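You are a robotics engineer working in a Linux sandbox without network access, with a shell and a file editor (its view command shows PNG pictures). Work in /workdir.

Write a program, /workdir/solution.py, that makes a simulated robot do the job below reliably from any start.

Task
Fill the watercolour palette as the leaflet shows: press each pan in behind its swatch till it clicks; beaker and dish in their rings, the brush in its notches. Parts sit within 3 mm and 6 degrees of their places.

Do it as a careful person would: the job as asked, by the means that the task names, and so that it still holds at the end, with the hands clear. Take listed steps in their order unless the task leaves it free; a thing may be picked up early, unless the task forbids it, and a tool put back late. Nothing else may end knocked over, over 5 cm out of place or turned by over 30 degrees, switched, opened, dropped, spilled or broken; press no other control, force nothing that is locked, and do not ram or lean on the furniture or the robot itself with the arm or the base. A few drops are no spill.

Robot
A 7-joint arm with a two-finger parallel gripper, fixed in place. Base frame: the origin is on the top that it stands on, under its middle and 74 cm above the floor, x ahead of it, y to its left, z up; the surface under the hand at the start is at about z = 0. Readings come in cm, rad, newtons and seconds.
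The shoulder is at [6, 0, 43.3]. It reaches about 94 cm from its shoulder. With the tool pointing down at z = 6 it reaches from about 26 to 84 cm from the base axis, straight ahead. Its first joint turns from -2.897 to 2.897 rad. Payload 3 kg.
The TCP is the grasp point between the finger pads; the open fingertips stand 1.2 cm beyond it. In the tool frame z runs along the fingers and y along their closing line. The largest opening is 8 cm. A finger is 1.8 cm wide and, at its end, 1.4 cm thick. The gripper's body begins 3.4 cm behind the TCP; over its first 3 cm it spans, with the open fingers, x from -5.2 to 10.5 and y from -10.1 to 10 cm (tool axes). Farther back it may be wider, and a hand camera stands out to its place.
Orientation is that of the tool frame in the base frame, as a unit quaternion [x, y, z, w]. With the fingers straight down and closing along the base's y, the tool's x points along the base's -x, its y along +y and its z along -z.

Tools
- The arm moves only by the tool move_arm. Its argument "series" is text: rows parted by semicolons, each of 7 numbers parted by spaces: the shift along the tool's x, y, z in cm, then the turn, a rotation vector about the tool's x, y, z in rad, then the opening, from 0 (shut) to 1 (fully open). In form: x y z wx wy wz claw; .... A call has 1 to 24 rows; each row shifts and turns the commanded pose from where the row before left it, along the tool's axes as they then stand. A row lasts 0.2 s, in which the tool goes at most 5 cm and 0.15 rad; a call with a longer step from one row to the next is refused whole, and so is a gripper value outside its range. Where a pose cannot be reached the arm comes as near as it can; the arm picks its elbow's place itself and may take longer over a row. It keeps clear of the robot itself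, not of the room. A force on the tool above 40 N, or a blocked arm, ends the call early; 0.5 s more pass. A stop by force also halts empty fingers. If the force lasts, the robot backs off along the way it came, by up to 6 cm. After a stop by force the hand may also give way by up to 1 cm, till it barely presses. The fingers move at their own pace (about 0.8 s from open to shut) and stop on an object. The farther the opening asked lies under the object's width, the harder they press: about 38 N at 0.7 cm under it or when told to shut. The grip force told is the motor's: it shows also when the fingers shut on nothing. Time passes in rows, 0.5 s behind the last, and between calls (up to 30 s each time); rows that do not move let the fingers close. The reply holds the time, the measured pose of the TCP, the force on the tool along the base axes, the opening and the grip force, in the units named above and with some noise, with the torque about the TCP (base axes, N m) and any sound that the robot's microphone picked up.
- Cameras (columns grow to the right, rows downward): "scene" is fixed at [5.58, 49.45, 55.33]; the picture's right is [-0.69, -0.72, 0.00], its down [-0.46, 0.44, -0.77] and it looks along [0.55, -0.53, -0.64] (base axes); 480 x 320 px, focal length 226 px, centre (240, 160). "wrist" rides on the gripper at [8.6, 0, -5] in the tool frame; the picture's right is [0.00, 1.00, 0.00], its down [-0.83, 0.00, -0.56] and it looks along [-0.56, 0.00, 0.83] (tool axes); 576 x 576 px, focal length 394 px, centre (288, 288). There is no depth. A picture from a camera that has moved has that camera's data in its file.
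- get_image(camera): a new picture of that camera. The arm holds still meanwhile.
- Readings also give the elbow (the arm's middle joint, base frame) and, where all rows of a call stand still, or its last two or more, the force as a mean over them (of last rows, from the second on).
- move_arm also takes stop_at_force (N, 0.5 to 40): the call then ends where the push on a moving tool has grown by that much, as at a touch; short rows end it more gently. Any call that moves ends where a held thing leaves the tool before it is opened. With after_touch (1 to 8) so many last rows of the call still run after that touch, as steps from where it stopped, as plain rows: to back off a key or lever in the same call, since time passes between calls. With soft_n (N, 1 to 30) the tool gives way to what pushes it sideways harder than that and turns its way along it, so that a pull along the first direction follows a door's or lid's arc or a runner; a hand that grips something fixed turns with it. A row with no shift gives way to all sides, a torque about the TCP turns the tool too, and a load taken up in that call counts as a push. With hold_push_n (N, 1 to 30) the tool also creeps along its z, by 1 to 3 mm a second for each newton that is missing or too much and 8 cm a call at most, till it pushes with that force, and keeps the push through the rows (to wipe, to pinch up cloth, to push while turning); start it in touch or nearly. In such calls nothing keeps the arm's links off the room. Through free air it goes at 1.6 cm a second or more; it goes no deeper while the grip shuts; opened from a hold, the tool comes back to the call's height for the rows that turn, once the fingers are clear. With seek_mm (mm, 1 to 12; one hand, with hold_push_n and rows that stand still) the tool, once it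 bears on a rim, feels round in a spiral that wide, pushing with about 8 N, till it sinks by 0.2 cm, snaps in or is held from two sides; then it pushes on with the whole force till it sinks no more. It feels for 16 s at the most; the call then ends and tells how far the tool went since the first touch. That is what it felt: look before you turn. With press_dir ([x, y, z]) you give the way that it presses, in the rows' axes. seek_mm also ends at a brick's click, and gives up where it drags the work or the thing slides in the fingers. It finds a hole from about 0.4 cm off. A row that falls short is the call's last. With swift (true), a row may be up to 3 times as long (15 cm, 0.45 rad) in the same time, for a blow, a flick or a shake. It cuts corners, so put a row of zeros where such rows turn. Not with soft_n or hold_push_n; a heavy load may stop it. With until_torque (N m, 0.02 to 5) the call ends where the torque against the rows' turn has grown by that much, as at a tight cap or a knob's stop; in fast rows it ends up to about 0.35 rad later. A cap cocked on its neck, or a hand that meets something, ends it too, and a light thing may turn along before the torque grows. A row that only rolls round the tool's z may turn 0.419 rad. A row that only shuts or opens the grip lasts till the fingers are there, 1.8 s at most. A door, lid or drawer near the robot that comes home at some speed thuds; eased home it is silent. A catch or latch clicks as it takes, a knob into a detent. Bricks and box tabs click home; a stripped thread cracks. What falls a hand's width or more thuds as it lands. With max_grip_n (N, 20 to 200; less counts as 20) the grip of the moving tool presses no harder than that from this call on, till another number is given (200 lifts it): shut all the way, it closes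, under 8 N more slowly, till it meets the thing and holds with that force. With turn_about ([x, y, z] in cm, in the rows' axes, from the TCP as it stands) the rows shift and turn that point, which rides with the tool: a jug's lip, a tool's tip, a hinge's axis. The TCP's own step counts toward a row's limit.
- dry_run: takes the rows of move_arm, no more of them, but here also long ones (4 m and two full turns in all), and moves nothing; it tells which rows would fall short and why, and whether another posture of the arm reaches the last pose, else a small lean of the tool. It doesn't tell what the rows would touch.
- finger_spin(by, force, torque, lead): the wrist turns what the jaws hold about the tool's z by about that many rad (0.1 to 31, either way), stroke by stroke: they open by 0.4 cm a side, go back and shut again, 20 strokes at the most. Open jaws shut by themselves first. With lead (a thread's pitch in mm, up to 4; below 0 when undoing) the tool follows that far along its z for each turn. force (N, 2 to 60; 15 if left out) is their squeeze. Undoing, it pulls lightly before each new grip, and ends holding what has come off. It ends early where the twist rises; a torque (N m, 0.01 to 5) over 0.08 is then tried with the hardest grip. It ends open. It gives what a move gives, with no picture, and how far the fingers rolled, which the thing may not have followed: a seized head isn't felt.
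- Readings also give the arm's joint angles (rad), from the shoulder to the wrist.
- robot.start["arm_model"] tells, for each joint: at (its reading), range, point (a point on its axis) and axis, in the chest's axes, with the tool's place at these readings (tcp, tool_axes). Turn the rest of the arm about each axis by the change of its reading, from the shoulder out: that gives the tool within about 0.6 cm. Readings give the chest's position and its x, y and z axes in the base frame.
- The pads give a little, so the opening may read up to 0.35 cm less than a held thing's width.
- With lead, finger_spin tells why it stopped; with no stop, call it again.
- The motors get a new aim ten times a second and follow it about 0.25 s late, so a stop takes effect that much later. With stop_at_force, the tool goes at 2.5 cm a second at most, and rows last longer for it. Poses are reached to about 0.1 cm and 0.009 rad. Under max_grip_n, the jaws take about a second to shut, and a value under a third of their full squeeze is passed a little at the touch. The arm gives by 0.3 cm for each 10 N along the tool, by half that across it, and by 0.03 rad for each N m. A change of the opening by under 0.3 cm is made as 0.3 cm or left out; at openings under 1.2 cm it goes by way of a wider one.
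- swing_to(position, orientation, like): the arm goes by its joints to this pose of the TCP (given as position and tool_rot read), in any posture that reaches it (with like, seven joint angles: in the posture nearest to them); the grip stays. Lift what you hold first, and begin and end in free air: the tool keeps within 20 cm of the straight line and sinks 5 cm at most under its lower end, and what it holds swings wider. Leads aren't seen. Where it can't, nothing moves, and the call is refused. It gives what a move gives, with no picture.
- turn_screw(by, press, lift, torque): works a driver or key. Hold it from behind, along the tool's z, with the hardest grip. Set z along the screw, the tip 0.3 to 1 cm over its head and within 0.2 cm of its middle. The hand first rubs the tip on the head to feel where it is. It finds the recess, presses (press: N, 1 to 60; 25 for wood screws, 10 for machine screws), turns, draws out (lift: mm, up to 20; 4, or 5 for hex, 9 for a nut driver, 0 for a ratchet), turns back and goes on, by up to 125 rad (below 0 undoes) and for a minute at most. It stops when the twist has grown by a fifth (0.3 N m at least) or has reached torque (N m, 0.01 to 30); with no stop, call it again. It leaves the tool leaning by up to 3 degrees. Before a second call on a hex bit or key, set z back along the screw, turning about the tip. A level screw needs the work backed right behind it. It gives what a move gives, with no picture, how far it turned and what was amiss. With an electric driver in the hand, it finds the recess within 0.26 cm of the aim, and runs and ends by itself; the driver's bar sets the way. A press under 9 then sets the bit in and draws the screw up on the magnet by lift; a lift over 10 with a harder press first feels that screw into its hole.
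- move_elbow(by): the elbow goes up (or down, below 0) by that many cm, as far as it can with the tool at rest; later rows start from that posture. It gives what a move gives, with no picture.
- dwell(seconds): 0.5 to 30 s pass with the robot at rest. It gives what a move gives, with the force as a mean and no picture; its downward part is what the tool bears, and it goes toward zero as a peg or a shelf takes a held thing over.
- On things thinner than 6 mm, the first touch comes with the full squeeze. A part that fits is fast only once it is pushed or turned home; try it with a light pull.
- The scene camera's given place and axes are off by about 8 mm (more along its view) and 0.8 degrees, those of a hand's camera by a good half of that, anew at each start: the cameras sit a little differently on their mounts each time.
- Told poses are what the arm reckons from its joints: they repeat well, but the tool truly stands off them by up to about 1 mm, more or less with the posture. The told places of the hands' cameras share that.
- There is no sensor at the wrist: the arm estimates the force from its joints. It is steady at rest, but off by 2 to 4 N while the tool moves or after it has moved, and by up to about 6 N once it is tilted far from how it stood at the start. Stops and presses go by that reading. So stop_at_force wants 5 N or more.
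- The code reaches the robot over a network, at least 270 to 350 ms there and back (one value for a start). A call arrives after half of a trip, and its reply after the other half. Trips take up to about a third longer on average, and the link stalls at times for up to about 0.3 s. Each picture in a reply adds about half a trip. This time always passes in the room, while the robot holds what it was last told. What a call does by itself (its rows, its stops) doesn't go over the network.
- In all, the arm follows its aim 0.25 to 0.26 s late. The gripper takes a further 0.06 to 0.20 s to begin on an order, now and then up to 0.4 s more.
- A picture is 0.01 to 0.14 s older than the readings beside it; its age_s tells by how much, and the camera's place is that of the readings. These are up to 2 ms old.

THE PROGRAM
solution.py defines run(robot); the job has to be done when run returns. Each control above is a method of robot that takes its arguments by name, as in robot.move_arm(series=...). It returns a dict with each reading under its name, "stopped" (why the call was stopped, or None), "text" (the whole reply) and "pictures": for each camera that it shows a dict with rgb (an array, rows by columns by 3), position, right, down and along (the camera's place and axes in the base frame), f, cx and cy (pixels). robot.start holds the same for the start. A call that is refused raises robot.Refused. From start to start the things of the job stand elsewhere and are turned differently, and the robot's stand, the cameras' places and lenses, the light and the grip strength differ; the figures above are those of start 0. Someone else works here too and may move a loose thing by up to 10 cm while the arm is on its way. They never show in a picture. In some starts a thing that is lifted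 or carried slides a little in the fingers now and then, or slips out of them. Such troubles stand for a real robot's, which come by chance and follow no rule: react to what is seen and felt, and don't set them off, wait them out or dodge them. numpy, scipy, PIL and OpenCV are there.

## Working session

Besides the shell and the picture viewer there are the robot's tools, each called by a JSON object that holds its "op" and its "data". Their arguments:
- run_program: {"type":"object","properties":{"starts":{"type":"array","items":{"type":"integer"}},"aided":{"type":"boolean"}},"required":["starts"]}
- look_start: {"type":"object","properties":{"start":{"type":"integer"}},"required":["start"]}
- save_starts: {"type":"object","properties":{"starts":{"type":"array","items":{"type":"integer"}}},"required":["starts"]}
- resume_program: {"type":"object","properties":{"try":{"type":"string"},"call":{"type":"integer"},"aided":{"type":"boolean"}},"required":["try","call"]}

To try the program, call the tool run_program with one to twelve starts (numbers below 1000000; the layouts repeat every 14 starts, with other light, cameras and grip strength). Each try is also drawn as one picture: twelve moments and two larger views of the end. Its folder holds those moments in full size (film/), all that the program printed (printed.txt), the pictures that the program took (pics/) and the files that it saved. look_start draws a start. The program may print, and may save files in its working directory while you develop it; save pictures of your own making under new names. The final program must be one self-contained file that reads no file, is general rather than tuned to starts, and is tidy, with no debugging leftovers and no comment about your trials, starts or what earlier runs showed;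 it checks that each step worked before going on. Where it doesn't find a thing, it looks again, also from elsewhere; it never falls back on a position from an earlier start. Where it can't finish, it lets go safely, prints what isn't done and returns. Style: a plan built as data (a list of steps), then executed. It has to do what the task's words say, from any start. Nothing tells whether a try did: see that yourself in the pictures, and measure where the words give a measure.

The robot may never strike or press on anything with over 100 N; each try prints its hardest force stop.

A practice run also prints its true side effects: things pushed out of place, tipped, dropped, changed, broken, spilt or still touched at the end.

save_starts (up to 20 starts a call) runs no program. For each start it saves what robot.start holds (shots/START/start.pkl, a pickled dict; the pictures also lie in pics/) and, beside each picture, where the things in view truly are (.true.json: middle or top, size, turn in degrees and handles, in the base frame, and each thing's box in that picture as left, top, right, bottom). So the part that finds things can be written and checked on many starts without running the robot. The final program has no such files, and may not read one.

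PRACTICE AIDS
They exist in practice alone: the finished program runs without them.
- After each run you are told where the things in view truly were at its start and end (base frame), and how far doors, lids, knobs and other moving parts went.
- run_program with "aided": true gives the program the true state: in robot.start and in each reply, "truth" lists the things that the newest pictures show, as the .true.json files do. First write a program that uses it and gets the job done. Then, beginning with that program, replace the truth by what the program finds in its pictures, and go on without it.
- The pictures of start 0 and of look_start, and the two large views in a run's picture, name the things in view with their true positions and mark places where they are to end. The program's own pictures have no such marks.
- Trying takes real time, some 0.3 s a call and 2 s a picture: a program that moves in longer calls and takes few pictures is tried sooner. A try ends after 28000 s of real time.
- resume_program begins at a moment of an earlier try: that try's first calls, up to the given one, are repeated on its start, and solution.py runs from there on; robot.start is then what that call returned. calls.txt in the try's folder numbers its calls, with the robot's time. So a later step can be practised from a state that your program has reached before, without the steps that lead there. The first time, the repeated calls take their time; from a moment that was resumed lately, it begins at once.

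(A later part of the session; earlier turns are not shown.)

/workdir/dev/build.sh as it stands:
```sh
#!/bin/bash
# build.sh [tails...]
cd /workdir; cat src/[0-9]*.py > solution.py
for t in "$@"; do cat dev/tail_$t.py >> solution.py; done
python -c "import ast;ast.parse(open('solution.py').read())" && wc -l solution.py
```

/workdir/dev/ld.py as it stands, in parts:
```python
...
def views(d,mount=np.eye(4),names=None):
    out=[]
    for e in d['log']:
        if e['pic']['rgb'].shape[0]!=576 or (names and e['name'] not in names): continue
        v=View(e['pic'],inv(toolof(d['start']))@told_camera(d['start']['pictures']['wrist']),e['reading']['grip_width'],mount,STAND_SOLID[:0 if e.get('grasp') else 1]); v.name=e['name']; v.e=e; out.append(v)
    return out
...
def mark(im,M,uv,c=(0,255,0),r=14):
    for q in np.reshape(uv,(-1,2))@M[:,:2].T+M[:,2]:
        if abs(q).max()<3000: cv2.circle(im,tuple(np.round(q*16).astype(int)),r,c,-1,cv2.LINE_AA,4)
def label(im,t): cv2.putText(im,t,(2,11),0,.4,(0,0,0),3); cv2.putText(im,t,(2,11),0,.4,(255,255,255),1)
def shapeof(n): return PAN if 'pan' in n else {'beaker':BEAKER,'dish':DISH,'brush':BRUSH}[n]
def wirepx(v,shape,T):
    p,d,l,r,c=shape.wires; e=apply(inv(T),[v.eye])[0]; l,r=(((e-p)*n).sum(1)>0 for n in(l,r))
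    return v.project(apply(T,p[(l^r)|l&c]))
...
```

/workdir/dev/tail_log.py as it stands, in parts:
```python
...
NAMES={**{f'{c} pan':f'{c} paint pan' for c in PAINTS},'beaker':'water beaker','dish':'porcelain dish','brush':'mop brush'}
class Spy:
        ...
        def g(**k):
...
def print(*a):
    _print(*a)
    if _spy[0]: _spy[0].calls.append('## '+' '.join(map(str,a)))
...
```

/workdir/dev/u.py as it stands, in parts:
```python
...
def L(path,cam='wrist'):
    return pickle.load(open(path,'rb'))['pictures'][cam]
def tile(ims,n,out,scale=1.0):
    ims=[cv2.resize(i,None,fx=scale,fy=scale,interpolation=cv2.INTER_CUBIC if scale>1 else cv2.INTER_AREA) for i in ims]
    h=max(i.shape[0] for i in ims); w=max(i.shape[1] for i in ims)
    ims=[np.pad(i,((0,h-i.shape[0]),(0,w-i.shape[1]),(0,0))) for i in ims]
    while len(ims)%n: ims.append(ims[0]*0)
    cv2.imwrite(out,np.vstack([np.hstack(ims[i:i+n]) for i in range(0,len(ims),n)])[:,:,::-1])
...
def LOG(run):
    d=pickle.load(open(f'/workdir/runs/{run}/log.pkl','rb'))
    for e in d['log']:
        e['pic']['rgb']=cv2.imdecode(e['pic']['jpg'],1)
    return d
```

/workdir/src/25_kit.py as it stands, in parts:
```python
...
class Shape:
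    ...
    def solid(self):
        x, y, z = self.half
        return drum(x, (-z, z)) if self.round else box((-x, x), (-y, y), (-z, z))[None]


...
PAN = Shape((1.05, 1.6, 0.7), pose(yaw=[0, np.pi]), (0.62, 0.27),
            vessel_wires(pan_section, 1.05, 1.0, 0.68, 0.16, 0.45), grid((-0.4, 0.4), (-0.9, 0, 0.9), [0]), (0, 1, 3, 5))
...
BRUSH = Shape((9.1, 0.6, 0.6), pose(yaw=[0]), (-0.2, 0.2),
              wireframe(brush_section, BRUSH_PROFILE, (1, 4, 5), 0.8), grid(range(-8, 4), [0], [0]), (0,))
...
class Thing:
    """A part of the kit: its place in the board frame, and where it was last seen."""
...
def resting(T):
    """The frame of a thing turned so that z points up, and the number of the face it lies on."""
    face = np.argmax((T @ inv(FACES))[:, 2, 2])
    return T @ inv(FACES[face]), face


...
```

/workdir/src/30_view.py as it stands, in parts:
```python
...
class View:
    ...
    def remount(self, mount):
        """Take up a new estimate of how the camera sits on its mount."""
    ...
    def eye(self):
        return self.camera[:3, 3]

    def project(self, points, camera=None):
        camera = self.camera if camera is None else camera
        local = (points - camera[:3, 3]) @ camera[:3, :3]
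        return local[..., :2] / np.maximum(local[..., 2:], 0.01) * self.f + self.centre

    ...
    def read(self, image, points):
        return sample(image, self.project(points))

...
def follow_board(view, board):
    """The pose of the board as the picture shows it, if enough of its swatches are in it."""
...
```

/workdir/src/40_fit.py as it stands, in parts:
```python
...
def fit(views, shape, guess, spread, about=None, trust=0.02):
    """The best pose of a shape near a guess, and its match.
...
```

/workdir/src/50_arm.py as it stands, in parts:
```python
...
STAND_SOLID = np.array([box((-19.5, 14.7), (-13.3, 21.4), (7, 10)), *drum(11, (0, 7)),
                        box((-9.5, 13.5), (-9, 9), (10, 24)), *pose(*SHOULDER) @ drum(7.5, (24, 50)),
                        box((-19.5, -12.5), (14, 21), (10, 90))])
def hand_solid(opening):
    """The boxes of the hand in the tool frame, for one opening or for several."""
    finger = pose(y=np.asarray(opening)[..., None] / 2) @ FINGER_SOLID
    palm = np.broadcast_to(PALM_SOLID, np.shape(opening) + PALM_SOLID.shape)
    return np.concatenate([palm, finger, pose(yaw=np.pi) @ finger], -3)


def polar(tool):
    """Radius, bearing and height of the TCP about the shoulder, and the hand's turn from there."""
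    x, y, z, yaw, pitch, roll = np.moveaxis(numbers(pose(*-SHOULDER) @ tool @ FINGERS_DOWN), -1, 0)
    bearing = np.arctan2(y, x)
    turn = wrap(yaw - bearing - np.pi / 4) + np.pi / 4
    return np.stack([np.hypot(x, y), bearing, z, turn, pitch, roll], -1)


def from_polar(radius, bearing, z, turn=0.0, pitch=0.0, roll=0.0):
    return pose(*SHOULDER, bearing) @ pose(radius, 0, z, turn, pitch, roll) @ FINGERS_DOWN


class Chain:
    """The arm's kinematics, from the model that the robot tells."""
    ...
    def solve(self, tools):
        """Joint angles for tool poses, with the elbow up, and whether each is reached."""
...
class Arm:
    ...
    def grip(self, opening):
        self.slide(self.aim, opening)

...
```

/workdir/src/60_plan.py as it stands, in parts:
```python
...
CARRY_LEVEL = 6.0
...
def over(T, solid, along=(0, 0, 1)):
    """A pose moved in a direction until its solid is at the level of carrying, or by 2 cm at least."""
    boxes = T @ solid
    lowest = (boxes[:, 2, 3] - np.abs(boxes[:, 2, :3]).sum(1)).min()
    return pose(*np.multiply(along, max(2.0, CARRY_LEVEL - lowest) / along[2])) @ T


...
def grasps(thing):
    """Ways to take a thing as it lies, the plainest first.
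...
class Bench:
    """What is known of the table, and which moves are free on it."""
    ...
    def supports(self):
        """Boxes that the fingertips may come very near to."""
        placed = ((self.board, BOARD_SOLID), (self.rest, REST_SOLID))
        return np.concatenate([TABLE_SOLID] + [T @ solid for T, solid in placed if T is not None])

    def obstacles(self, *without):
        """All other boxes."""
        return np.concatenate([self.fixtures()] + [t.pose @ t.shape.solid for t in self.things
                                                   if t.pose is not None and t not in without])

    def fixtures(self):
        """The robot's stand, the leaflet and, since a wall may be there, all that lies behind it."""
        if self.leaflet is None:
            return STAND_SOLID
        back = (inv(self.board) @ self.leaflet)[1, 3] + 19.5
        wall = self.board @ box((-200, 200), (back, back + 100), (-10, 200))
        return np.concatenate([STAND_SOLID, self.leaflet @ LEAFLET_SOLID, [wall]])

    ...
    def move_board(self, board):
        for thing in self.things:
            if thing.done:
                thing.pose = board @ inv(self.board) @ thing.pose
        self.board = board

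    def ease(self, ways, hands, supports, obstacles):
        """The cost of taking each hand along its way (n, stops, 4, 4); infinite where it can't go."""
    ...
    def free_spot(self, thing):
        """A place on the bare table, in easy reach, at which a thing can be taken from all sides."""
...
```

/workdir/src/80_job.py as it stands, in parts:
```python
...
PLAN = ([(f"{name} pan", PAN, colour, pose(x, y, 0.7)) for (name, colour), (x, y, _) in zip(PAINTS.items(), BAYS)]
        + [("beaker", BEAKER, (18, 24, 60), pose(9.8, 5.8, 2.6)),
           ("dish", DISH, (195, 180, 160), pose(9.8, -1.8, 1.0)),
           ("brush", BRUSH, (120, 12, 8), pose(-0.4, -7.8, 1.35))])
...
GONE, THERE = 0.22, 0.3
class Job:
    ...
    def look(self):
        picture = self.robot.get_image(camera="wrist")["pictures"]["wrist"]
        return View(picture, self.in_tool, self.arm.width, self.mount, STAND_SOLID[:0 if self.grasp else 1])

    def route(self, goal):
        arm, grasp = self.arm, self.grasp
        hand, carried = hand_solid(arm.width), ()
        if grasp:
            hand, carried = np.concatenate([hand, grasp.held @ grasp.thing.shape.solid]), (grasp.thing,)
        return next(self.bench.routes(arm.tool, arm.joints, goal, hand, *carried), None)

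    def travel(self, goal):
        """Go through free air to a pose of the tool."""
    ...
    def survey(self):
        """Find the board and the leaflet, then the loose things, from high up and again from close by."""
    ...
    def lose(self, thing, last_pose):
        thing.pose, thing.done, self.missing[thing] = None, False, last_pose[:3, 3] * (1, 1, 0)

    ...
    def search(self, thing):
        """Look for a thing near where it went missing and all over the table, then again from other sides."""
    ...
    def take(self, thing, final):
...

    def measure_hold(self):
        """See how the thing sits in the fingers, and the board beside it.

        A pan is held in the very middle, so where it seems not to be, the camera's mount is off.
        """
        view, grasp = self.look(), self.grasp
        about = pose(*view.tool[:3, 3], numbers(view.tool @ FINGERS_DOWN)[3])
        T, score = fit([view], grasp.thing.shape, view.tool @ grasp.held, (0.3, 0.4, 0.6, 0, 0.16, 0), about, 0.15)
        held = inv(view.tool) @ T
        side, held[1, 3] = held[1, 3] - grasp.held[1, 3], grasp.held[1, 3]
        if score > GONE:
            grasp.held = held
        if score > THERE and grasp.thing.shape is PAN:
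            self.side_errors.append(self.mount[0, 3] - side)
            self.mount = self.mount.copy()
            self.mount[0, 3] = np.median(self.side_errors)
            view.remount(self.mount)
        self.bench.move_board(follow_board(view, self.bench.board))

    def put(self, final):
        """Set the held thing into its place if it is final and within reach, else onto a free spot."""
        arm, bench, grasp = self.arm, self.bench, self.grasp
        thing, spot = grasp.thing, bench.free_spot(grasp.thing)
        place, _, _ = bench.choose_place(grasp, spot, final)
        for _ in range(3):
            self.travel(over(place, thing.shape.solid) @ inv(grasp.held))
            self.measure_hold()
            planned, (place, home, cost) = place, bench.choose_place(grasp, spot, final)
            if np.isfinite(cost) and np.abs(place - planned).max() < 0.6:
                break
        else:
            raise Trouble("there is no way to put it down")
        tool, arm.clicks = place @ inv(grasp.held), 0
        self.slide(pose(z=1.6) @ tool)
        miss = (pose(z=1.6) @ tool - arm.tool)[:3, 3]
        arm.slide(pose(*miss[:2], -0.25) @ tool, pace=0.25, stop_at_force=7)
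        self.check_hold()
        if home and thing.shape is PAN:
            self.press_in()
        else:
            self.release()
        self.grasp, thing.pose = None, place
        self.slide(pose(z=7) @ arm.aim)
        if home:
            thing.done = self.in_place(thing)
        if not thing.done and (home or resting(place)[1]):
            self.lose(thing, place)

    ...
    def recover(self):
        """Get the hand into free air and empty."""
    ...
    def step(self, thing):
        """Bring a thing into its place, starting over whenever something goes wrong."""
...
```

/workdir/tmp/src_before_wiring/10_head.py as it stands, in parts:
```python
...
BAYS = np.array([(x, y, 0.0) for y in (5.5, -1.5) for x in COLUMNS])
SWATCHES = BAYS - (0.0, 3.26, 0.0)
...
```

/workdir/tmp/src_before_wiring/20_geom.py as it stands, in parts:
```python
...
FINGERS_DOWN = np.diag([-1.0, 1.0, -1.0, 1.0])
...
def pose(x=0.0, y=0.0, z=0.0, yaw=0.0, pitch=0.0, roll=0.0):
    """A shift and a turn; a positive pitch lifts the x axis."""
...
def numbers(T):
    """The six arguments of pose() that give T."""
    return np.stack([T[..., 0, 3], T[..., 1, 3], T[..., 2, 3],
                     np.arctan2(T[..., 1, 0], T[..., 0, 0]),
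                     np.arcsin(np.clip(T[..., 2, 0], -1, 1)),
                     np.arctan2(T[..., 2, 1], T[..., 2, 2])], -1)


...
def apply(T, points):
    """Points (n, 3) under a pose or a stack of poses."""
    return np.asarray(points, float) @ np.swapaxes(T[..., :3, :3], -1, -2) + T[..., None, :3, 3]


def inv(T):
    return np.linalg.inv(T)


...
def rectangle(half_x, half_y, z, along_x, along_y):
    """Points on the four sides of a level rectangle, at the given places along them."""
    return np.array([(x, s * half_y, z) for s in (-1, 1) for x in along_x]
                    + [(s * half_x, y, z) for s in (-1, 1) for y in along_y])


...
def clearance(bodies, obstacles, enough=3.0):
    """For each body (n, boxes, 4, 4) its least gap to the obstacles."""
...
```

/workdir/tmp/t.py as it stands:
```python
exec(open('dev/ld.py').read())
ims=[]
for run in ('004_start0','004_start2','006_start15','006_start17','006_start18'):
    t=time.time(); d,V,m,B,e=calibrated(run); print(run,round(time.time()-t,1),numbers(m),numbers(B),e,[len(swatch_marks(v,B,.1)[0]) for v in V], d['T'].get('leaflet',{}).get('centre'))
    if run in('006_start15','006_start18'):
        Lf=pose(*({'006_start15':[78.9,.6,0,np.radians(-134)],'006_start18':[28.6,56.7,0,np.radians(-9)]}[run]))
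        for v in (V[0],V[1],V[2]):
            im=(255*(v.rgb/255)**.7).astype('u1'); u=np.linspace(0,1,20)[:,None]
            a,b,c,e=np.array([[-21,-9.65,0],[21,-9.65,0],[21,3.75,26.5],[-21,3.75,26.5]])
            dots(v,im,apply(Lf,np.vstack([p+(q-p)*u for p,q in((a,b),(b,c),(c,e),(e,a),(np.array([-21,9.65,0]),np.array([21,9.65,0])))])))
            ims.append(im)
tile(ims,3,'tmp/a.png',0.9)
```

View /workdir/runs/013_start8/film.png

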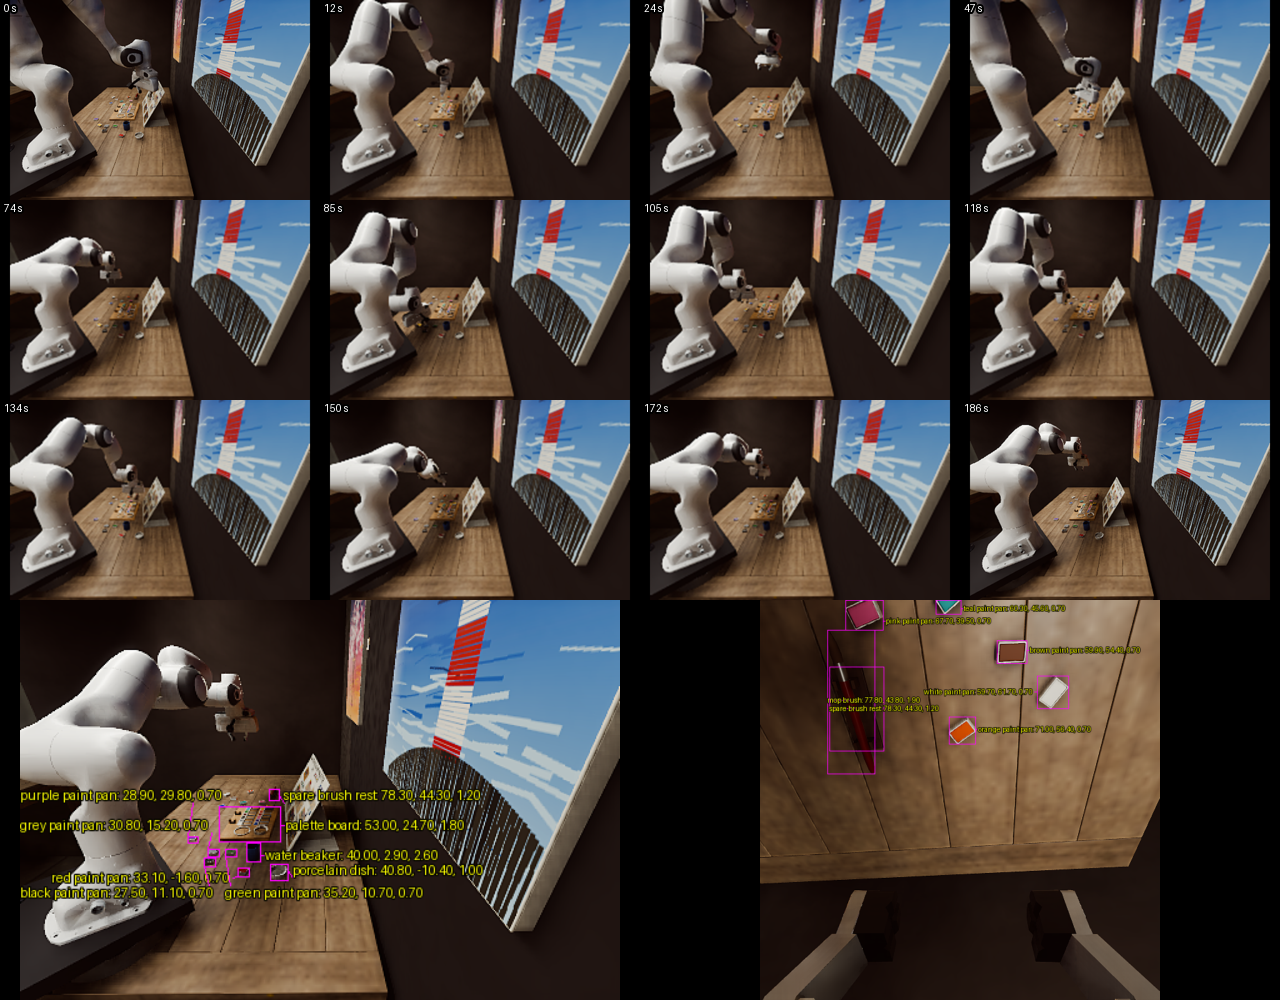

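```bash
cd /workdir
cat >> dev/ld.py <<'E'
def bench_at(d,i):
    e=d['log'][i]; b=Bench(Chain(d['start']),[Thing(*p) for p in PLAN]); b.board,b.leaflet=e['board'],e['leaflet']
    for t in b.things: t.pose=e['poses'][t.name]; t.done=t.name in e['done']
    first=next(x for x in d['log'] if x['current']); b.rest=first['poses']['brush']; b.table_points+=[p[:2,3] for p in first['poses'].values() if p is not None]
    return b
E
cat > dev/t17.py <<'E'
exec(open('dev/ld.py').read())
for run in ('013_start8','013_start3'):
    d=LOG(run); L=d['log']
    for i,e in enumerate(L[:-1]):
        if e['name']=='measure_hold' and L[i+1]['name']=='measure_hold':
            b=bench_at(d,i+1); t=next(t for t in b.things if t.name==e['grasp'][0]); print(run,i,t.name,'w',e['grasp'][2],'dheld',numbers(L[i+1]['grasp'][1]@inv(e['grasp'][1])),'board',numbers(inv(e['board'])@L[i+1]['board']),numbers(inv(b.board)@b.leaflet)[[0,1,3]])
            for held in (e['grasp'][1],L[i+1]['grasp'][1]):
                ways=b.board@t.place@t.shape.turns@inv(held); q,ok=b.chain.solve(ways); S=b.chain.solid(q,np.array([hand_solid(e['grasp'][2]+.8)]*len(q)))
                print('   ',ok,'supports',clearance(S,b.supports()),'fixtures',clearance(S,b.fixtures()),'all',clearance(S,b.obstacles(t)),'tool in pan',numbers(inv(held)@FINGERS_DOWN))
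E
python dev/t17.py
```

```text
013_start8 17 yellow pan w 2.1 dheld [-0.06  -0.    -0.16   0.    -0.037  0.   ] board [ 0.051  0.011  0.    -0.002  0.     0.   ] [ 2.39  14.943  0.143]
    [ True  True] supports [0.22 0.22] fixtures [3.    1.264] all [3.    1.264] tool in pan [0.    0.    1.14  1.571 0.    0.   ]
    [ True  True] supports [0.025 0.025] fixtures [3.    0.769] all [3.    0.769] tool in pan [ 0.    -0.054  0.978  1.571  0.037 -0.   ]
013_start3 24 red pan w 3.2 dheld [ 0.115  0.    -0.256  0.     0.012 -0.   ] board [0.058 0.033 0.    0.    0.    0.   ] [ 3.912 19.436  0.142]
    [ True  True] supports [0.216 0.22 ] fixtures [3. 3.] all [0.768 0.785] tool in pan [ 0.178  0.     1.374  0.    -0.349  0.   ]
    [ True  True] supports [-0.054 -0.05 ] fixtures [3. 3.] all [0.774 0.7  ] tool in pan [ 0.194 -0.     1.094  0.    -0.362  0.   ]
013_start3 28 red pan w 3.2 dheld [-0.06   0.    -0.12   0.     0.025 -0.   ] board [-0.022 -0.005  0.    -0.001  0.     0.   ] [ 3.912 19.445  0.143]
    [ True  True] supports [0.22 0.22] fixtures [3. 3.] all [0.95 0.94] tool in pan [0.   0.   1.14 0.   0.   0.  ]
    [ True  True] supports [0.08 0.08] fixtures [3. 3.] all [0.856 0.871] tool in pan [-0.063 -0.     1.022  0.    -0.025  0.   ]
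013_start3 36 pink pan w 3.2 dheld [-0.12   0.    -0.14   0.     0.012 -0.   ] board [-0.025 -0.019  0.     0.     0.     0.   ] [ 3.939 19.494  0.143]
    [ True  True] supports [0.22 0.22] fixtures [3. 3.] all [0.95 0.94] tool in pan [0.   0.   1.14 0.   0.   0.  ]
    [ True  True] supports [0.07 0.07] fixtures [3. 3.] all [0.813 0.925] tool in pan [-0.122 -0.     1.002  0.    -0.012  0.   ]
013_start3 44 purple pan w 3.2 dheld [-0.027  0.    -0.159  0.     0.012 -0.   ] board [ 0.025  0.027  0.    -0.     0.     0.   ] [ 3.876 19.457  0.143]
    [ True  True] supports [0.22 0.22] fixtures [3. 3.] all [0.765 0.785] tool in pan [ 0.178  0.     1.374  0.    -0.349  0.   ]
    [ True  True] supports [0.076 0.076] fixtures [3. 3.] all [0.673 0.779] tool in pan [ 0.096 -0.     1.235  0.    -0.362  0.   ]
013_start3 45 purple pan w 3.2 dheld [-0.101 -0.    -0.017 -0.    -0.075 -0.   ] board [ 0. -0.  0. -0.  0.  0.] [ 3.876 19.457  0.143]
    [ True  True] supports [0.076 0.076] fixtures [3. 3.] all [0.673 0.779] tool in pan [ 0.096 -0.     1.235  0.    -0.362  0.   ]
    [ True  True] supports [0.12  0.123] fixtures [3. 3.] all [0.639 0.884] tool in pan [-0.005  0.     1.248 -0.    -0.287 -0.   ]
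013_start3 46 purple pan w 3.2 dheld [ 0.126 -0.    -0.004 -0.     0.062  0.   ] board [-0.012 -0.005  0.    -0.     0.     0.   ] [ 3.884 19.463  0.143]
    [ True  True] supports [0.12  0.123] fixtures [3. 3.] all [0.639 0.884] tool in pan [-0.005  0.     1.248 -0.    -0.287 -0.   ]
    [ True  True] supports [0.046 0.046] fixtures [3. 3.] all [0.699 0.753] tool in pan [ 0.113  0.     1.2   -0.    -0.349 -0.   ]
013_start3 73 black pan w 3.2 dheld [ 0.075  0.    -0.207 -0.     0.     0.   ] board [ 0.052  0.018  0.    -0.001  0.     0.   ] [ 3.782 19.358  0.145]
    [ True  True] supports [0.22 0.22] fixtures [3. 3.] all [0.765 0.785] tool in pan [ 0.178  0.     1.374  0.    -0.349  0.   ]
    [ True  True] supports [-0. -0.] fixtures [3. 3.] all [0.765 0.7  ] tool in pan [ 0.177 -0.     1.154 -0.    -0.349 -0.   ]
```

```bash
cd /workdir && cat > dev/t18.py <<'E'
exec(open('dev/ld.py').read())
d=LOG('013_start8'); ch=Chain(d['start']); print(ch.points.round(1),ch.tool[:3,3],ch.low.round(2),ch.high.round(2),sep='\n')
b=Bench(ch,[Thing(*PLAN[i]) for i in (0,12,13,14)]); b.table_points=[(30,-30),(80,-30),(80,30),(30,30)]
def can(t):
    G=grasps(t); ways=t.pose@np.array([g.tool for g in G])[:,None]@pose(z=[0,-1.5,-3.5,-CARRY_LEVEL])
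    q,ok=ch.solve(ways[:,0]); k=np.flatnonzero(ok)
    if not len(k): return None
    c=b.ease(ways[k],hand_solid([G[i].opening for i in k]),np.concatenate([b.supports(),t.pose@t.shape.solid]),STAND_SOLID)
    return G[k[np.isfinite(c)][0]] if np.isfinite(c).any() else None
for t in b.things[:int(sys.argv[1])]:
  print(t.name)
  for yaw in ((0,) if t.shape.round else (0,15,30,45,60,75,90)):
    o=''
    for r in np.arange(82,89.1,.5):
        t.pose=pose(6+r,0,t.shape.half[2]+1.3*(t.shape is BRUSH),np.radians(yaw)); g=can(t)
        if g is None: break
        last=r,numbers(t.pose@g.tool@FINGERS_DOWN)
    print(yaw,*last)
E
time python dev/t18.py 4
python - <<'E'
import pickle,glob,numpy as np
R=[]
for f in glob.glob('/workdir/runs/*/log.pkl'):
    d=pickle.load(open(f,'rb'))
    for n,t in d.get('T',{}).items(): pass
    L=d['log']; T={}
    for e in L[::-1]: T.update({t['name']:t for t in e.get('truth') or []})
    for n,t in T.items():
        if 'pan' in n or 'brush' in n or 'dish' in n or 'beaker' in n: x,y,_=t['centre']; R.append((round(np.hypot(x-6,y),1),round(np.hypot(x,y),1),n,f.split('/')[3]))
print(*sorted(set(R))[-14:],sep='\n')
E
```

```text
[[ 6.   0.  43.3]
 [ 6.   0.  43.3]
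 [ 2.  -1.7 74.6]
 [ 9.9 -3.8 75.5]
 [38.8 -8.5 49.4]
 [38.8 -8.5 49.4]
 [47.5 -9.6 38.7]]
[47.542 -9.59  28.66 ]
[-2.82 -1.69 -2.82  0.14 -2.82 -0.54 -3.61]
[2.82 1.69 2.82 3.   2.82 3.08 2.04]
yellow pan
0 85.0 [90.666  0.     2.133  3.142 -0.698  0.   ]
15 85.0 [90.666 -0.014  2.133 -3.1   -0.698  0.   ]
30 85.0 [90.678  0.079  2.123  0.381  0.571 -0.143]
45 84.5 [90.169 -0.007  2.123  0.643  0.571 -0.143]
60 85.0 [90.681  0.1    2.133  2.838 -0.698  0.   ]
75 85.0 [90.677  0.087  2.133  2.88  -0.698  0.   ]
90 85.0 [90.666  0.     2.133  3.142 -0.698  0.   ]
beaker
0 86.5 [91.694  0.216  4.113  2.88  -0.698  0.   ]
dish
0 85.5 [90.717  0.     2.233  0.     0.576  0.   ]
brush
0 87.5 [91.166  0.     3.013  3.142 -0.698  0.   ]
15 87.5 [91.188 -0.391  2.991 -2.715 -0.682  0.259]
30 87.5 [91.306 -0.766  2.925  0.771  0.526 -0.467]
45 87.0 [91.117 -1.279  2.909  0.981  0.431 -0.443]
60 86.0 [90.512 -1.723  2.909  1.243  0.431 -0.443]
75 84.5 [89.749 -1.963  2.414  1.378  0.161 -0.406]
90 84.0 [89.681  0.     2.655  1.571  0.    -0.4  ]
(np.float64(82.1), np.float64(87.8), 'mop brush', '006_start15')
(np.float64(82.1), np.float64(87.8), 'mop brush', '012_start1')
(np.float64(82.2), np.float64(83.7), 'orange paint pan', '012_start7')
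(np.float64(82.3), np.float64(87.7), 'red paint pan', '011_start6')
(np.float64(82.3), np.float64(87.7), 'red paint pan', '012_start6')
(np.float64(82.3), np.float64(87.9), 'spare brush rest', '011_start11')
(np.float64(82.5), np.float64(88.1), 'spare brush rest', '006_start15')
(np.float64(82.5), np.float64(88.1), 'spare brush rest', '012_start1')
(np.float64(82.7), np.float64(87.5), 'orange paint pan', '013_start8')
(np.float64(83.6), np.float64(89.0), 'teal paint pan', '011_start11')
(np.float64(83.9), np.float64(89.7), 'porcelain dish', '011_start6')
(np.float64(83.9), np.float64(89.7), 'porcelain dish', '012_start6')
(np.float64(84.1), np.float64(89.3), 'mop brush', '013_start8')
(np.float64(84.8), np.float64(90.0), 'spare brush rest', '013_start8')
real	0m43.672s
user	0m43.377s
sys	0m0.366s
```

```bash
cd /workdir && cat > dev/sub.py <<'E'
def sub(f,a,b,n=1):
    f='/workdir/src/'+f if '/' not in f else f
    s=open(f).read(); assert s.count(a)>=1,(f,a); open(f,'w').write(s.replace(a,b,n))
def between(f,a,b,new):
    f='/workdir/src/'+f; s=open(f).read(); i=s.index(a); j=s.index(b,i); open(f,'w').write(s[:i]+new+s[j:])
E
python - <<'E'
exec(open('dev/sub.py').read())
between('80_job.py','    def measure_hold','    def put(','''    def measure_hold(self):
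        """See whether the thing has slid down, along or round in the fingers, and where the board is.

        A pan is held in the very middle, so where it seems not to be, the camera's mount is off.
        """
        view, grasp = self.look(), self.grasp
        guess, about = view.tool @ grasp.held, pose(*view.tool[:3, 3], numbers(view.tool @ FINGERS_DOWN)[3])
        T, score = fit([view], grasp.thing.shape, guess, (0.3, 0.4, 0.6, 0, 0.16, 0), about, 0.15)
        x, y, z, _, pitch, _ = numbers(inv(about) @ T @ inv(guess) @ about)
        if score > GONE:
            slide = pose(x * (abs(x) > 0.2), 0, z * (z < -0.15), 0, pitch * (abs(pitch) > 0.08))
            grasp.held = inv(view.tool) @ about @ slide @ inv(about) @ guess
        if score > THERE and grasp.thing.shape is PAN:
            self.side_errors.append(self.mount[0, 3] - y)
            self.mount = pose(np.median(self.side_errors) - self.mount[0, 3]) @ self.mount
            view.remount(self.mount)
        self.bench.move_board(follow_board(view, self.bench.board))

''')
E
cat > dev/tail_drop.py <<'E'


# ---- dev tail: drop things on purpose and search for them ----
def _run(robot):
    job=Job(robot); job.survey(); arm,b=job.arm,job.bench
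    rng=np.random.default_rng(int(robot.start['position'][0]*100))
    for t in job.things[:4]: job.step(t)
    for t in [job.things[i] for i in (12,13,4,5,6,7,8,9,10,11,14)]:
        job.current=t.name; robot.calls.append('== drop '+t.name)
        try:
            job.take(t,False); g=job.grasp
            for _ in range(20):
                onboard=rng.random()<.4
                p=apply(b.board,[(rng.uniform(-11,11),rng.uniform(-7,5),0)])[0] if onboard else b.free_spot(t)+np.r_[rng.normal(0,2,2),0]
                r,bearing=polar(pose(*p))[:2]; tilt=rng.choice([0,.3,.6,.9])
                tool=from_polar(r,bearing,0,rng.uniform(-.5,1.5),-tilt*rng.random(),tilt*rng.uniform(-.7,.7))
                goal=pose(z=rng.uniform(0,2))@over(tool,np.concatenate([hand_solid(8),g.held@t.shape.solid]))
                if job.route(goal): break
            job.travel(goal); arm.grip(8); job.grasp=None; job.lose(t,arm.tool@g.held); robot.dwell(seconds=2)
            job.search(t)
            r=robot.T[NAMES[t.name]]; T=t.pose
            print(t.name,'board' if onboard else '',r['centre'][2],r['tilt'],'->','NONE' if T is None else ((T[:3,3]-r['centre']).round(1).tolist(),round(np.degrees(np.arccos(np.clip(T[2,2],-1,1)))),int(resting(T)[1])))
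        except (Trouble,Lost) as x:
            print(t.name,x); job.recover()
E
dev/build.sh log drop
```

```text
1509 solution.py
```

{"op": "run_program", "data": {"starts": [9,10], "aided": true}}

```text
start 9: the program ran to its end; ended at 729 s after 351 calls; force stops 0; side effects: none; picture: runs/014_start9/film.png
truly, at the start (base frame, cm): water beaker middle [23.8, -18.7, 2.6], turned 166.0 degrees; porcelain dish middle [39.7, -14.5, 1.0], turned 72.0 degrees; mop brush middle [77.9, 22.7, 1.9], turned -159.0 degrees; yellow paint pan middle [45.0, -6.5, 0.7], turned -136.0 degrees; orange paint pan middle [75.1, 30.9, 0.7], turned -144.0 degrees; red paint pan middle [27.4, -12.3, 0.7], turned -137.0 degrees; pink paint pan middle [65.9, 26.3, 0.7], turned -117.0 degrees; purple paint pan middle [32.3, -11.5, 0.7], turned -140.0 degrees; blue paint pan middle [56.4, 36.6, 0.7], turned 113.0 degrees; teal paint pan middle [60.5, 28.9, 0.7], turned -132.0 degrees; green paint pan middle [37.3, -2.4, 0.7], turned -126.0 degrees; brown paint pan middle [50.1, 40.7, 0.7], turned 66.0 degrees; black paint pan middle [26.1, 11.9, 0.7], turned -133.0 degrees; grey paint pan middle [30.1, 8.9, 0.7], turned -120.0 degrees; white paint pan middle [71.0, 28.9, 0.7], turned -128.0 degrees; leaflet middle [69.6, -10.8, 13.3], turned -133.0 degrees
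truly, at the end (base frame, cm): mop brush middle [77.9, 22.7, 1.9], turned -159.0 degrees; red paint pan middle [60.8, 10.5, 2.5], turned -135.0 degrees; pink paint pan middle [64.9, 32.2, 0.7], turned -116.0 degrees; blue paint pan middle [56.4, 36.6, 0.7], turned 113.0 degrees; teal paint pan middle [60.5, 28.9, 0.7], turned -132.0 degrees; brown paint pan middle [50.1, 40.7, 0.7], turned 66.0 degrees; black paint pan middle [26.1, 11.9, 0.7], turned -133.0 degrees; grey paint pan middle [30.1, 8.9, 0.7], turned -120.0 degrees; white paint pan middle [39.1, 29.0, 1.1], turned -138.0 degrees; palette board middle [53.1, 10.6, 1.8], turned -135.0 degrees; spare brush rest middle [78.4, 22.9, 1.2], turned -159.0 degrees
                  ~~~~~~~~^^^
  File "solution.py", line 1473, in step
    def step(s,t): s.current=t.name; s.robot.calls.append('== '+t.name); return _step(s,t)
                                                                                ~~~~~^^^^^
  File "solution.py", line 1422, in step
    raise Lost(f"the {thing.name} could not be put in its place")
<run_path>.Lost: the pink pan could not be put in its place

real 702 s, cpu 189 s

start 10: the program ran to its end; ended at 940 s after 465 calls; force stops 0; side effects: none; picture: runs/014_start10/film.png
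truly, at the start (base frame, cm): water beaker middle [28.4, -18.8, 2.6], turned 177.0 degrees; porcelain dish middle [45.7, -15.4, 1.0], turned 14.0 degrees; mop brush middle [75.0, 25.2, 1.9], turned -136.0 degrees; yellow paint pan middle [40.1, -8.4, 0.7], turned -152.0 degrees; orange paint pan middle [75.1, 34.9, 0.7], turned -115.0 degrees; red paint pan middle [28.4, 6.4, 0.7], turned -129.0 degrees; pink paint pan middle [65.1, 25.5, 0.7], turned -12.0 degrees; purple paint pan middle [27.7, 13.0, 0.7], turned -126.0 degrees; blue paint pan middle [51.9, 33.3, 0.7], turned -150.0 degrees; teal paint pan middle [59.4, 30.8, 0.7], turned -138.0 degrees; green paint pan middle [35.4, -3.8, 0.7], turned -139.0 degrees; brown paint pan middle [53.8, 41.5, 0.7], turned -117.0 degrees; black paint pan middle [24.8, -9.5, 0.7], turned -160.0 degrees; grey paint pan middle [32.2, 2.0, 0.7], turned -147.0 degrees; white paint pan middle [68.2, 40.4, 0.7], turned -81.0 degrees; palette board middle [53.0, 10.6, 1.8], turned -135.0 degrees
truly, at the end (base frame, cm): water beaker middle [33.8, 16.7, 2.2], turned 171.0 degrees; porcelain dish middle [61.8, 15.1, 3.8], turned 53.0 degrees; mop brush middle [60.5, 36.7, 0.6], turned -116.0 degrees; yellow paint pan middle [65.2, 14.6, 2.5], turned -135.0 degrees; red paint pan middle [61.1, 10.5, 2.5], turned -135.0 degrees; pink paint pan middle [59.0, 8.4, 2.5], turned -135.0 degrees; purple paint pan middle [37.7, 26.7, 1.1], turned -59.0 degrees; blue paint pan middle [61.5, 15.5, 3.7], turned -176.0 degrees; teal paint pan middle [40.3, -18.2, 0.7], turned -169.0 degrees; green paint pan middle [49.2, 17.4, 2.5], turned -167.0 degrees; brown paint pan middle [49.9, 37.5, 0.7], turned 48.0 degrees; black paint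 pan middle [49.7, 5.8, 2.7], turned -141.0 degrees; grey paint pan middle [37.3, -8.9, 1.6], turned -40.0 degrees; white paint pan middle [53.7, 8.3, 2.9], turned -71.0 degrees; spare brush rest middle [75.5, 25.5, 1.2], turned -135.0 degrees; palette board middle [53.4, 10.6, 1.8], turned -135.0 degrees
yellow pan: it did not click in
red pan: it did not click in
beaker  2.2 91 -> ([0.1, -0.1, -0.1], 90, 1)
dish board 3.8 26 -> ([-5.8, -4.9, -0.7], 92, 1)
purple pan  1.1 90 -> ([0.0, -0.0, 0.0], 90, 1)
blue pan board 3.7 23 -> ([-0.0, 0.0, -0.0], 22, 0)
teal pan  0.7 0 -> ([0.0, 0.0, -0.0], 0, 0)
green pan board 2.5 180 -> ([0.1, 0.0, -0.0], 180, 5)
brown pan  0.7 180 -> ([0.1, 0.1, 0.0], 180, 5)
black pan board 2.7 16 -> ([0.1, 0.1, -0.0], 17, 0)
grey pan  1.6 90 -> ([0.0, -0.0, 0.0], 90, 3)
white pan board 2.9 90 -> ([-16.1, -17.5, -0.8], 90, 1)
brush  0.6 4 -> ([0.1, 0.1, 0.0], 0, 0)
real 894 s, cpu 198 s
```

```bash
cd /workdir && grep -n "##\|==" runs/014_start9/trace.txt | cut -c1-150 | head -40; echo; grep -B7 -A1 "did not click" runs/014_start10/trace.txt | cut -c1-130;  grep  "in_place .* truth" runs/014_start10/trace.txt
```

```text
32:== yellow pan
55:## in_place yellow pan [[-0.0, 0.03, 0.56]] truth (array([0.03, 0.02, 0.  ]), 0)
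56:== orange pan
77:## in_place orange pan [[-0.0, 0.03, 0.56]] truth (array([0.1 , 0.02, 0.  ]), 0)
78:== red pan
100:## in_place red pan [[-0.03, 0.03, 0.54]] truth (array([0.03, 0.02, 0.  ]), 0)
101:== pink pan

43 picture 16 measure_hold<put<step
44 97s move_ slide<slide<put p=[65.01, 14.65, 5.2] F=[-0.1, 0.8, 0.5] w=3.12 g=31.2 q3=0.01 
45 99s move_ slide<put<step p=[65.15, 14.7, 4.08] F=[0.4, 1.0, 1.6] w=3.12 g=31.2 q3=0.01 stopped in row 8: the force on the tool 
46 101s move_ slide<press_in<put p=[65.16, 14.68, 4.07] F=[-2.1, 0.5, 11.1] w=3.12 g=31.0 q3=0.01 
47 102s move_ slide<press_in<put p=[65.18, 14.69, 4.06] F=[-5.3, -0.2, 17.8] w=3.12 g=31.1 q3=0.01 
48 103s move_ slide<press_in<put p=[65.2, 14.71, 4.0] F=[-6.6, -0.3, 20.4] w=3.12 g=30.3 q3=0.00 
49 104s move_ slide<press_in<put p=[65.21, 14.72, 3.98] F=[-6.7, -0.4, 23.1] w=3.12 g=31.1 q3=0.00 
## yellow pan: it did not click in
50 105s move_ slide<slide<recover p=[65.12, 14.69, 7.76] F=[1.6, -0.1, -1.3] w=3.12 g=31.1 q3=0.01 
--
132 picture 31 measure_hold<put<step
133 220s move_ slide<slide<put p=[61.22, 10.6, 5.27] F=[2.1, -0.4, -0.4] w=3.12 g=31.1 q3=0.01 
134 223s move_ slide<put<step p=[61.17, 10.56, 4.08] F=[-0.2, 0.6, -0.3] w=3.12 g=30.8 q3=0.01 stopped in row 7: the force on the 
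135 224s move_ slide<press_in<put p=[61.19, 10.56, 4.08] F=[-1.2, -1.2, 10.5] w=3.12 g=30.4 q3=0.02 
136 225s move_ slide<press_in<put p=[61.19, 10.56, 4.08] F=[-4.7, -2.1, 18.2] w=3.12 g=31.4 q3=0.02 
137 227s move_ slide<press_in<put p=[61.19, 10.57, 4.07] F=[-8.0, -0.9, 23.5] w=3.12 g=31.0 q3=0.02 
138 228s move_ slide<press_in<put p=[61.2, 10.57, 4.07] F=[-10.1, -1.3, 28.2] w=3.12 g=30.7 q3=0.02 
## red pan: it did not click in
139 229s move_ slide<slide<recover p=[61.12, 10.6, 7.86] F=[0.5, 1.6, -1.0] w=3.12 g=30.8 q3=0.02 
## in_place yellow pan [[0.0, 0.03, 0.6]] truth (array([-0.04,  0.09,  0.  ]), 0)
## in_place orange pan [[0.0, 0.03, 0.61]] truth (array([-0.04,  0.02,  0.  ]), 0)
## in_place red pan [[-0.0, 0.03, 0.56]] truth (array([0.03, 0.02, 0.  ]), 0)
## in_place pink pan [[-0.0, 0.03, 0.54]] truth (array([0.1 , 0.02, 0.  ]), 0)
```

```bash
cd /workdir && sed -n '101,400p' runs/014_start9/trace.txt | cut -c1-130 | grep -v "swing swing<travel<views" | head -60; cat > dev/t19.py <<'E'
exec(open('dev/ld.py').read())
# pictures i..j of a run with the believed pose of the current thing (after the picture) drawn in
run=sys.argv[1]; idx=list(map(int,sys.argv[2:])); d=LOG(run); L=d['log']; ims=[]
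for i in idx:
    e=L[i]; nx=L[min(i+1,len(L)-1)]; v=views(dict(d,log=[e]),nx['mount'])[0]; im=v.rgb.astype('u1').copy()
    for n,T in nx['poses'].items():
        if e['grasp'] and e['grasp'][0]==n: T=v.tool@(nx['grasp'] or e['grasp'])[1]
        if T is not None: mark(im,np.eye(3)[:2],wirepx(v,shapeof(n),T),(0,255,0) if n==e['current'] else (0,255,255),10)
    if nx['board'] is not None: mark(im,np.eye(3)[:2],v.project(apply(nx['board'],np.vstack([SWATCHES]+[b+rectangle(1.15,1.7,.4,(-1,0,1),(-1.5,0,1.5)) for b in BAYS]))),(255,0,255),12)
    label(im,f"{i} {e['name']} {e['current']}"); ims.append(im)
tile(ims,3,'tmp/a.png')
E
python dev/t19.py 014_start10 14 15 16 29 30 31
```

```text
== pink pan
95 160s move_ slide<grip<approach p=[60.95, 10.57, 10.67] F=[-0.4, -1.1, 1.6] w=3.31 g=0.0 q3=0.01 
96 164s swing swing<travel<approach p=[65.96, 26.23, 7.25] F=[-0.8, 0.8, -0.6] w=3.31 g=0.0 q3=-0.02 
97 picture 25 approach<take<step
98 166s move_ slide<slide<approach p=[65.91, 26.18, 3.61] F=[1.0, -0.5, 0.7] w=3.31 g=0.1 q3=-0.01 
99 picture 26 approach<take<step
100 168s move_ slide<slide<approach p=[65.93, 26.15, 7.22] F=[-0.8, -0.3, -0.2] w=3.31 g=0.1 q3=-0.00 
102 picture 27 views<search<approach
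104 picture 28 views<views_around<study
106 picture 29 views<views_around<study
108 picture 30 views<views_around<study
109 204s move_ slide<grip<approach p=[66.11, 31.15, 16.66] F=[-1.2, 0.2, -1.1] w=4.81 g=0.0 q3=-0.00 
110 208s swing swing<travel<approach p=[69.68, 26.39, 7.52] F=[-1.7, 1.7, -1.8] w=4.81 g=0.1 q3=0.04 
111 picture 31 approach<take<step
112 210s move_ slide<slide<approach p=[70.36, 27.74, 3.89] F=[-1.5, 0.9, 0.9] w=4.81 g=0.1 q3=0.04 
113 picture 32 approach<take<step
114 dry every row is in reach
115 212s move_ slide<slide<take p=[70.37, 27.74, 3.24] F=[-1.8, -0.4, -0.5] w=4.81 g=0.1 q3=0.05 
116 214s move_ slide<take<step p=[70.58, 28.19, 2.27] F=[-1.7, -1.5, -0.4] w=4.81 g=0.1 q3=0.05 
117 215s move_ slide<grip<take p=[70.6, 28.17, 2.29] F=[-1.6, -1.4, -0.4] w=3.08 g=29.2 q3=0.05 
118 217s move_ slide<slide<take p=[69.53, 25.4, 8.16] F=[-1.0, 2.1, 0.8] w=3.08 g=29.3 q3=0.05 
119 220s swing swing<travel<put p=[54.44, 29.68, 12.75] F=[-1.8, -0.3, -0.6] w=3.08 g=29.0 q3=0.01 
120 222s swing swing<travel<put p=[40.07, 29.89, 7.67] F=[-0.6, -2.3, 1.0] w=3.08 g=28.6 q3=-0.00 
121 picture 33 measure_hold<put<step
122 224s move_ slide<slide<put p=[40.09, 29.86, 3.42] F=[-0.6, -2.1, 2.5] w=3.08 g=28.7 q3=0.00 
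123 226s move_ slide<put<step p=[40.09, 29.85, 2.93] F=[-1.4, -1.3, 2.4] w=3.08 g=28.9 q3=0.00 stopped in row 5: the force on the 
124 227s move_ slide<release<put p=[40.1, 29.86, 2.94] F=[-1.3, -1.3, 2.3] w=3.08 g=29.1 q3=0.00 
125 228s move_ slide<grip<release p=[40.1, 29.86, 2.94] F=[-1.3, -1.4, 2.5] w=3.98 g=0.1 q3=0.00 
126 230s move_ slide<slide<put p=[40.05, 29.84, 9.97] F=[-0.3, -2.3, -0.1] w=3.98 g=0.1 q3=0.01 
128 picture 34 views<search<approach
130 picture 35 views<views_around<study
132 picture 36 views<views_around<study
134 picture 37 views<views_around<study
135 261s move_ slide<grip<approach p=[34.5, 30.62, 16.66] F=[-1.0, 0.0, -0.2] w=4.37 g=0.0 q3=-0.03 
136 264s swing swing<travel<approach p=[39.24, 29.17, 7.4] F=[0.0, -0.9, 1.2] w=4.37 g=0.0 q3=-0.04 
137 picture 38 approach<take<step
138 266s move_ slide<slide<approach p=[39.44, 29.23, 4.46] F=[-0.4, 0.1, -0.5] w=4.37 g=0.0 q3=-0.04 
139 picture 39 approach<take<step
140 dry every row is in reach
141 268s move_ slide<slide<take p=[39.45, 29.23, 3.75] F=[0.4, -0.2, -0.6] w=4.37 g=0.1 q3=-0.04 
142 269s move_ slide<take<step p=[39.54, 29.27, 1.9] F=[-1.3, 1.8, -0.2] w=4.37 g=0.0 q3=-0.04 
143 271s move_ slide<grip<take p=[39.54, 29.27, 1.91] F=[-1.2, 1.7, -0.2] w=3.15 g=29.4 q3=-0.04 
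144 272s move_ slide<slide<take p=[39.17, 29.09, 7.96] F=[-1.1, -0.3, -1.0] w=3.15 g=28.5 q3=-0.04 
145 273s swing swing<travel<put p=[39.05, 28.99, 7.91] F=[0.1, -1.5, -0.4] w=3.13 g=28.3 q3=0.00 
146 picture 40 measure_hold<put<step
147 275s move_ slide<slide<put p=[39.1, 29.02, 3.96] F=[-2.0, 1.6, 0.5] w=3.13 g=28.8 q3=-0.01 
148 278s move_ slide<put<step p=[39.07, 29.02, 2.46] F=[-1.4, 0.1, 2.0] w=3.13 g=28.9 q3=-0.01 stopped in row 8: the force on the 
149 279s move_ slide<release<put p=[39.07, 29.01, 2.46] F=[-1.5, 0.2, 2.0] w=3.13 g=29.1 q3=-0.01 
150 280s move_ slide<grip<release p=[39.07, 29.01, 2.45] F=[-1.6, 0.1, 1.0] w=4.03 g=0.0 q3=-0.01 
151 282s move_ slide<slide<put p=[39.06, 28.98, 9.49] F=[-1.2, 1.1, 0.1] w=4.03 g=0.1 q3=0.01 
153 picture 41 views<search<approach
155 picture 42 views<views_around<study
157 picture 43 views<views_around<study
159 picture 44 views<views_around<study
160 315s move_ slide<grip<approach p=[33.77, 30.06, 15.25] F=[0.0, 0.6, 1.4] w=4.42 g=0.0 q3=0.00 
161 322s swing swing<travel<approach p=[39.06, 28.89, 7.25] F=[-1.5, 0.5, 0.0] w=4.42 g=0.2 q3=0.01 
162 picture 45 approach<take<step
163 323s move_ slide<slide<approach p=[39.18, 28.83, 4.43] F=[-1.9, -0.8, 1.4] w=4.42 g=0.1 q3=0.01 
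164 picture 46 approach<take<step
165 dry every row is in reach
```

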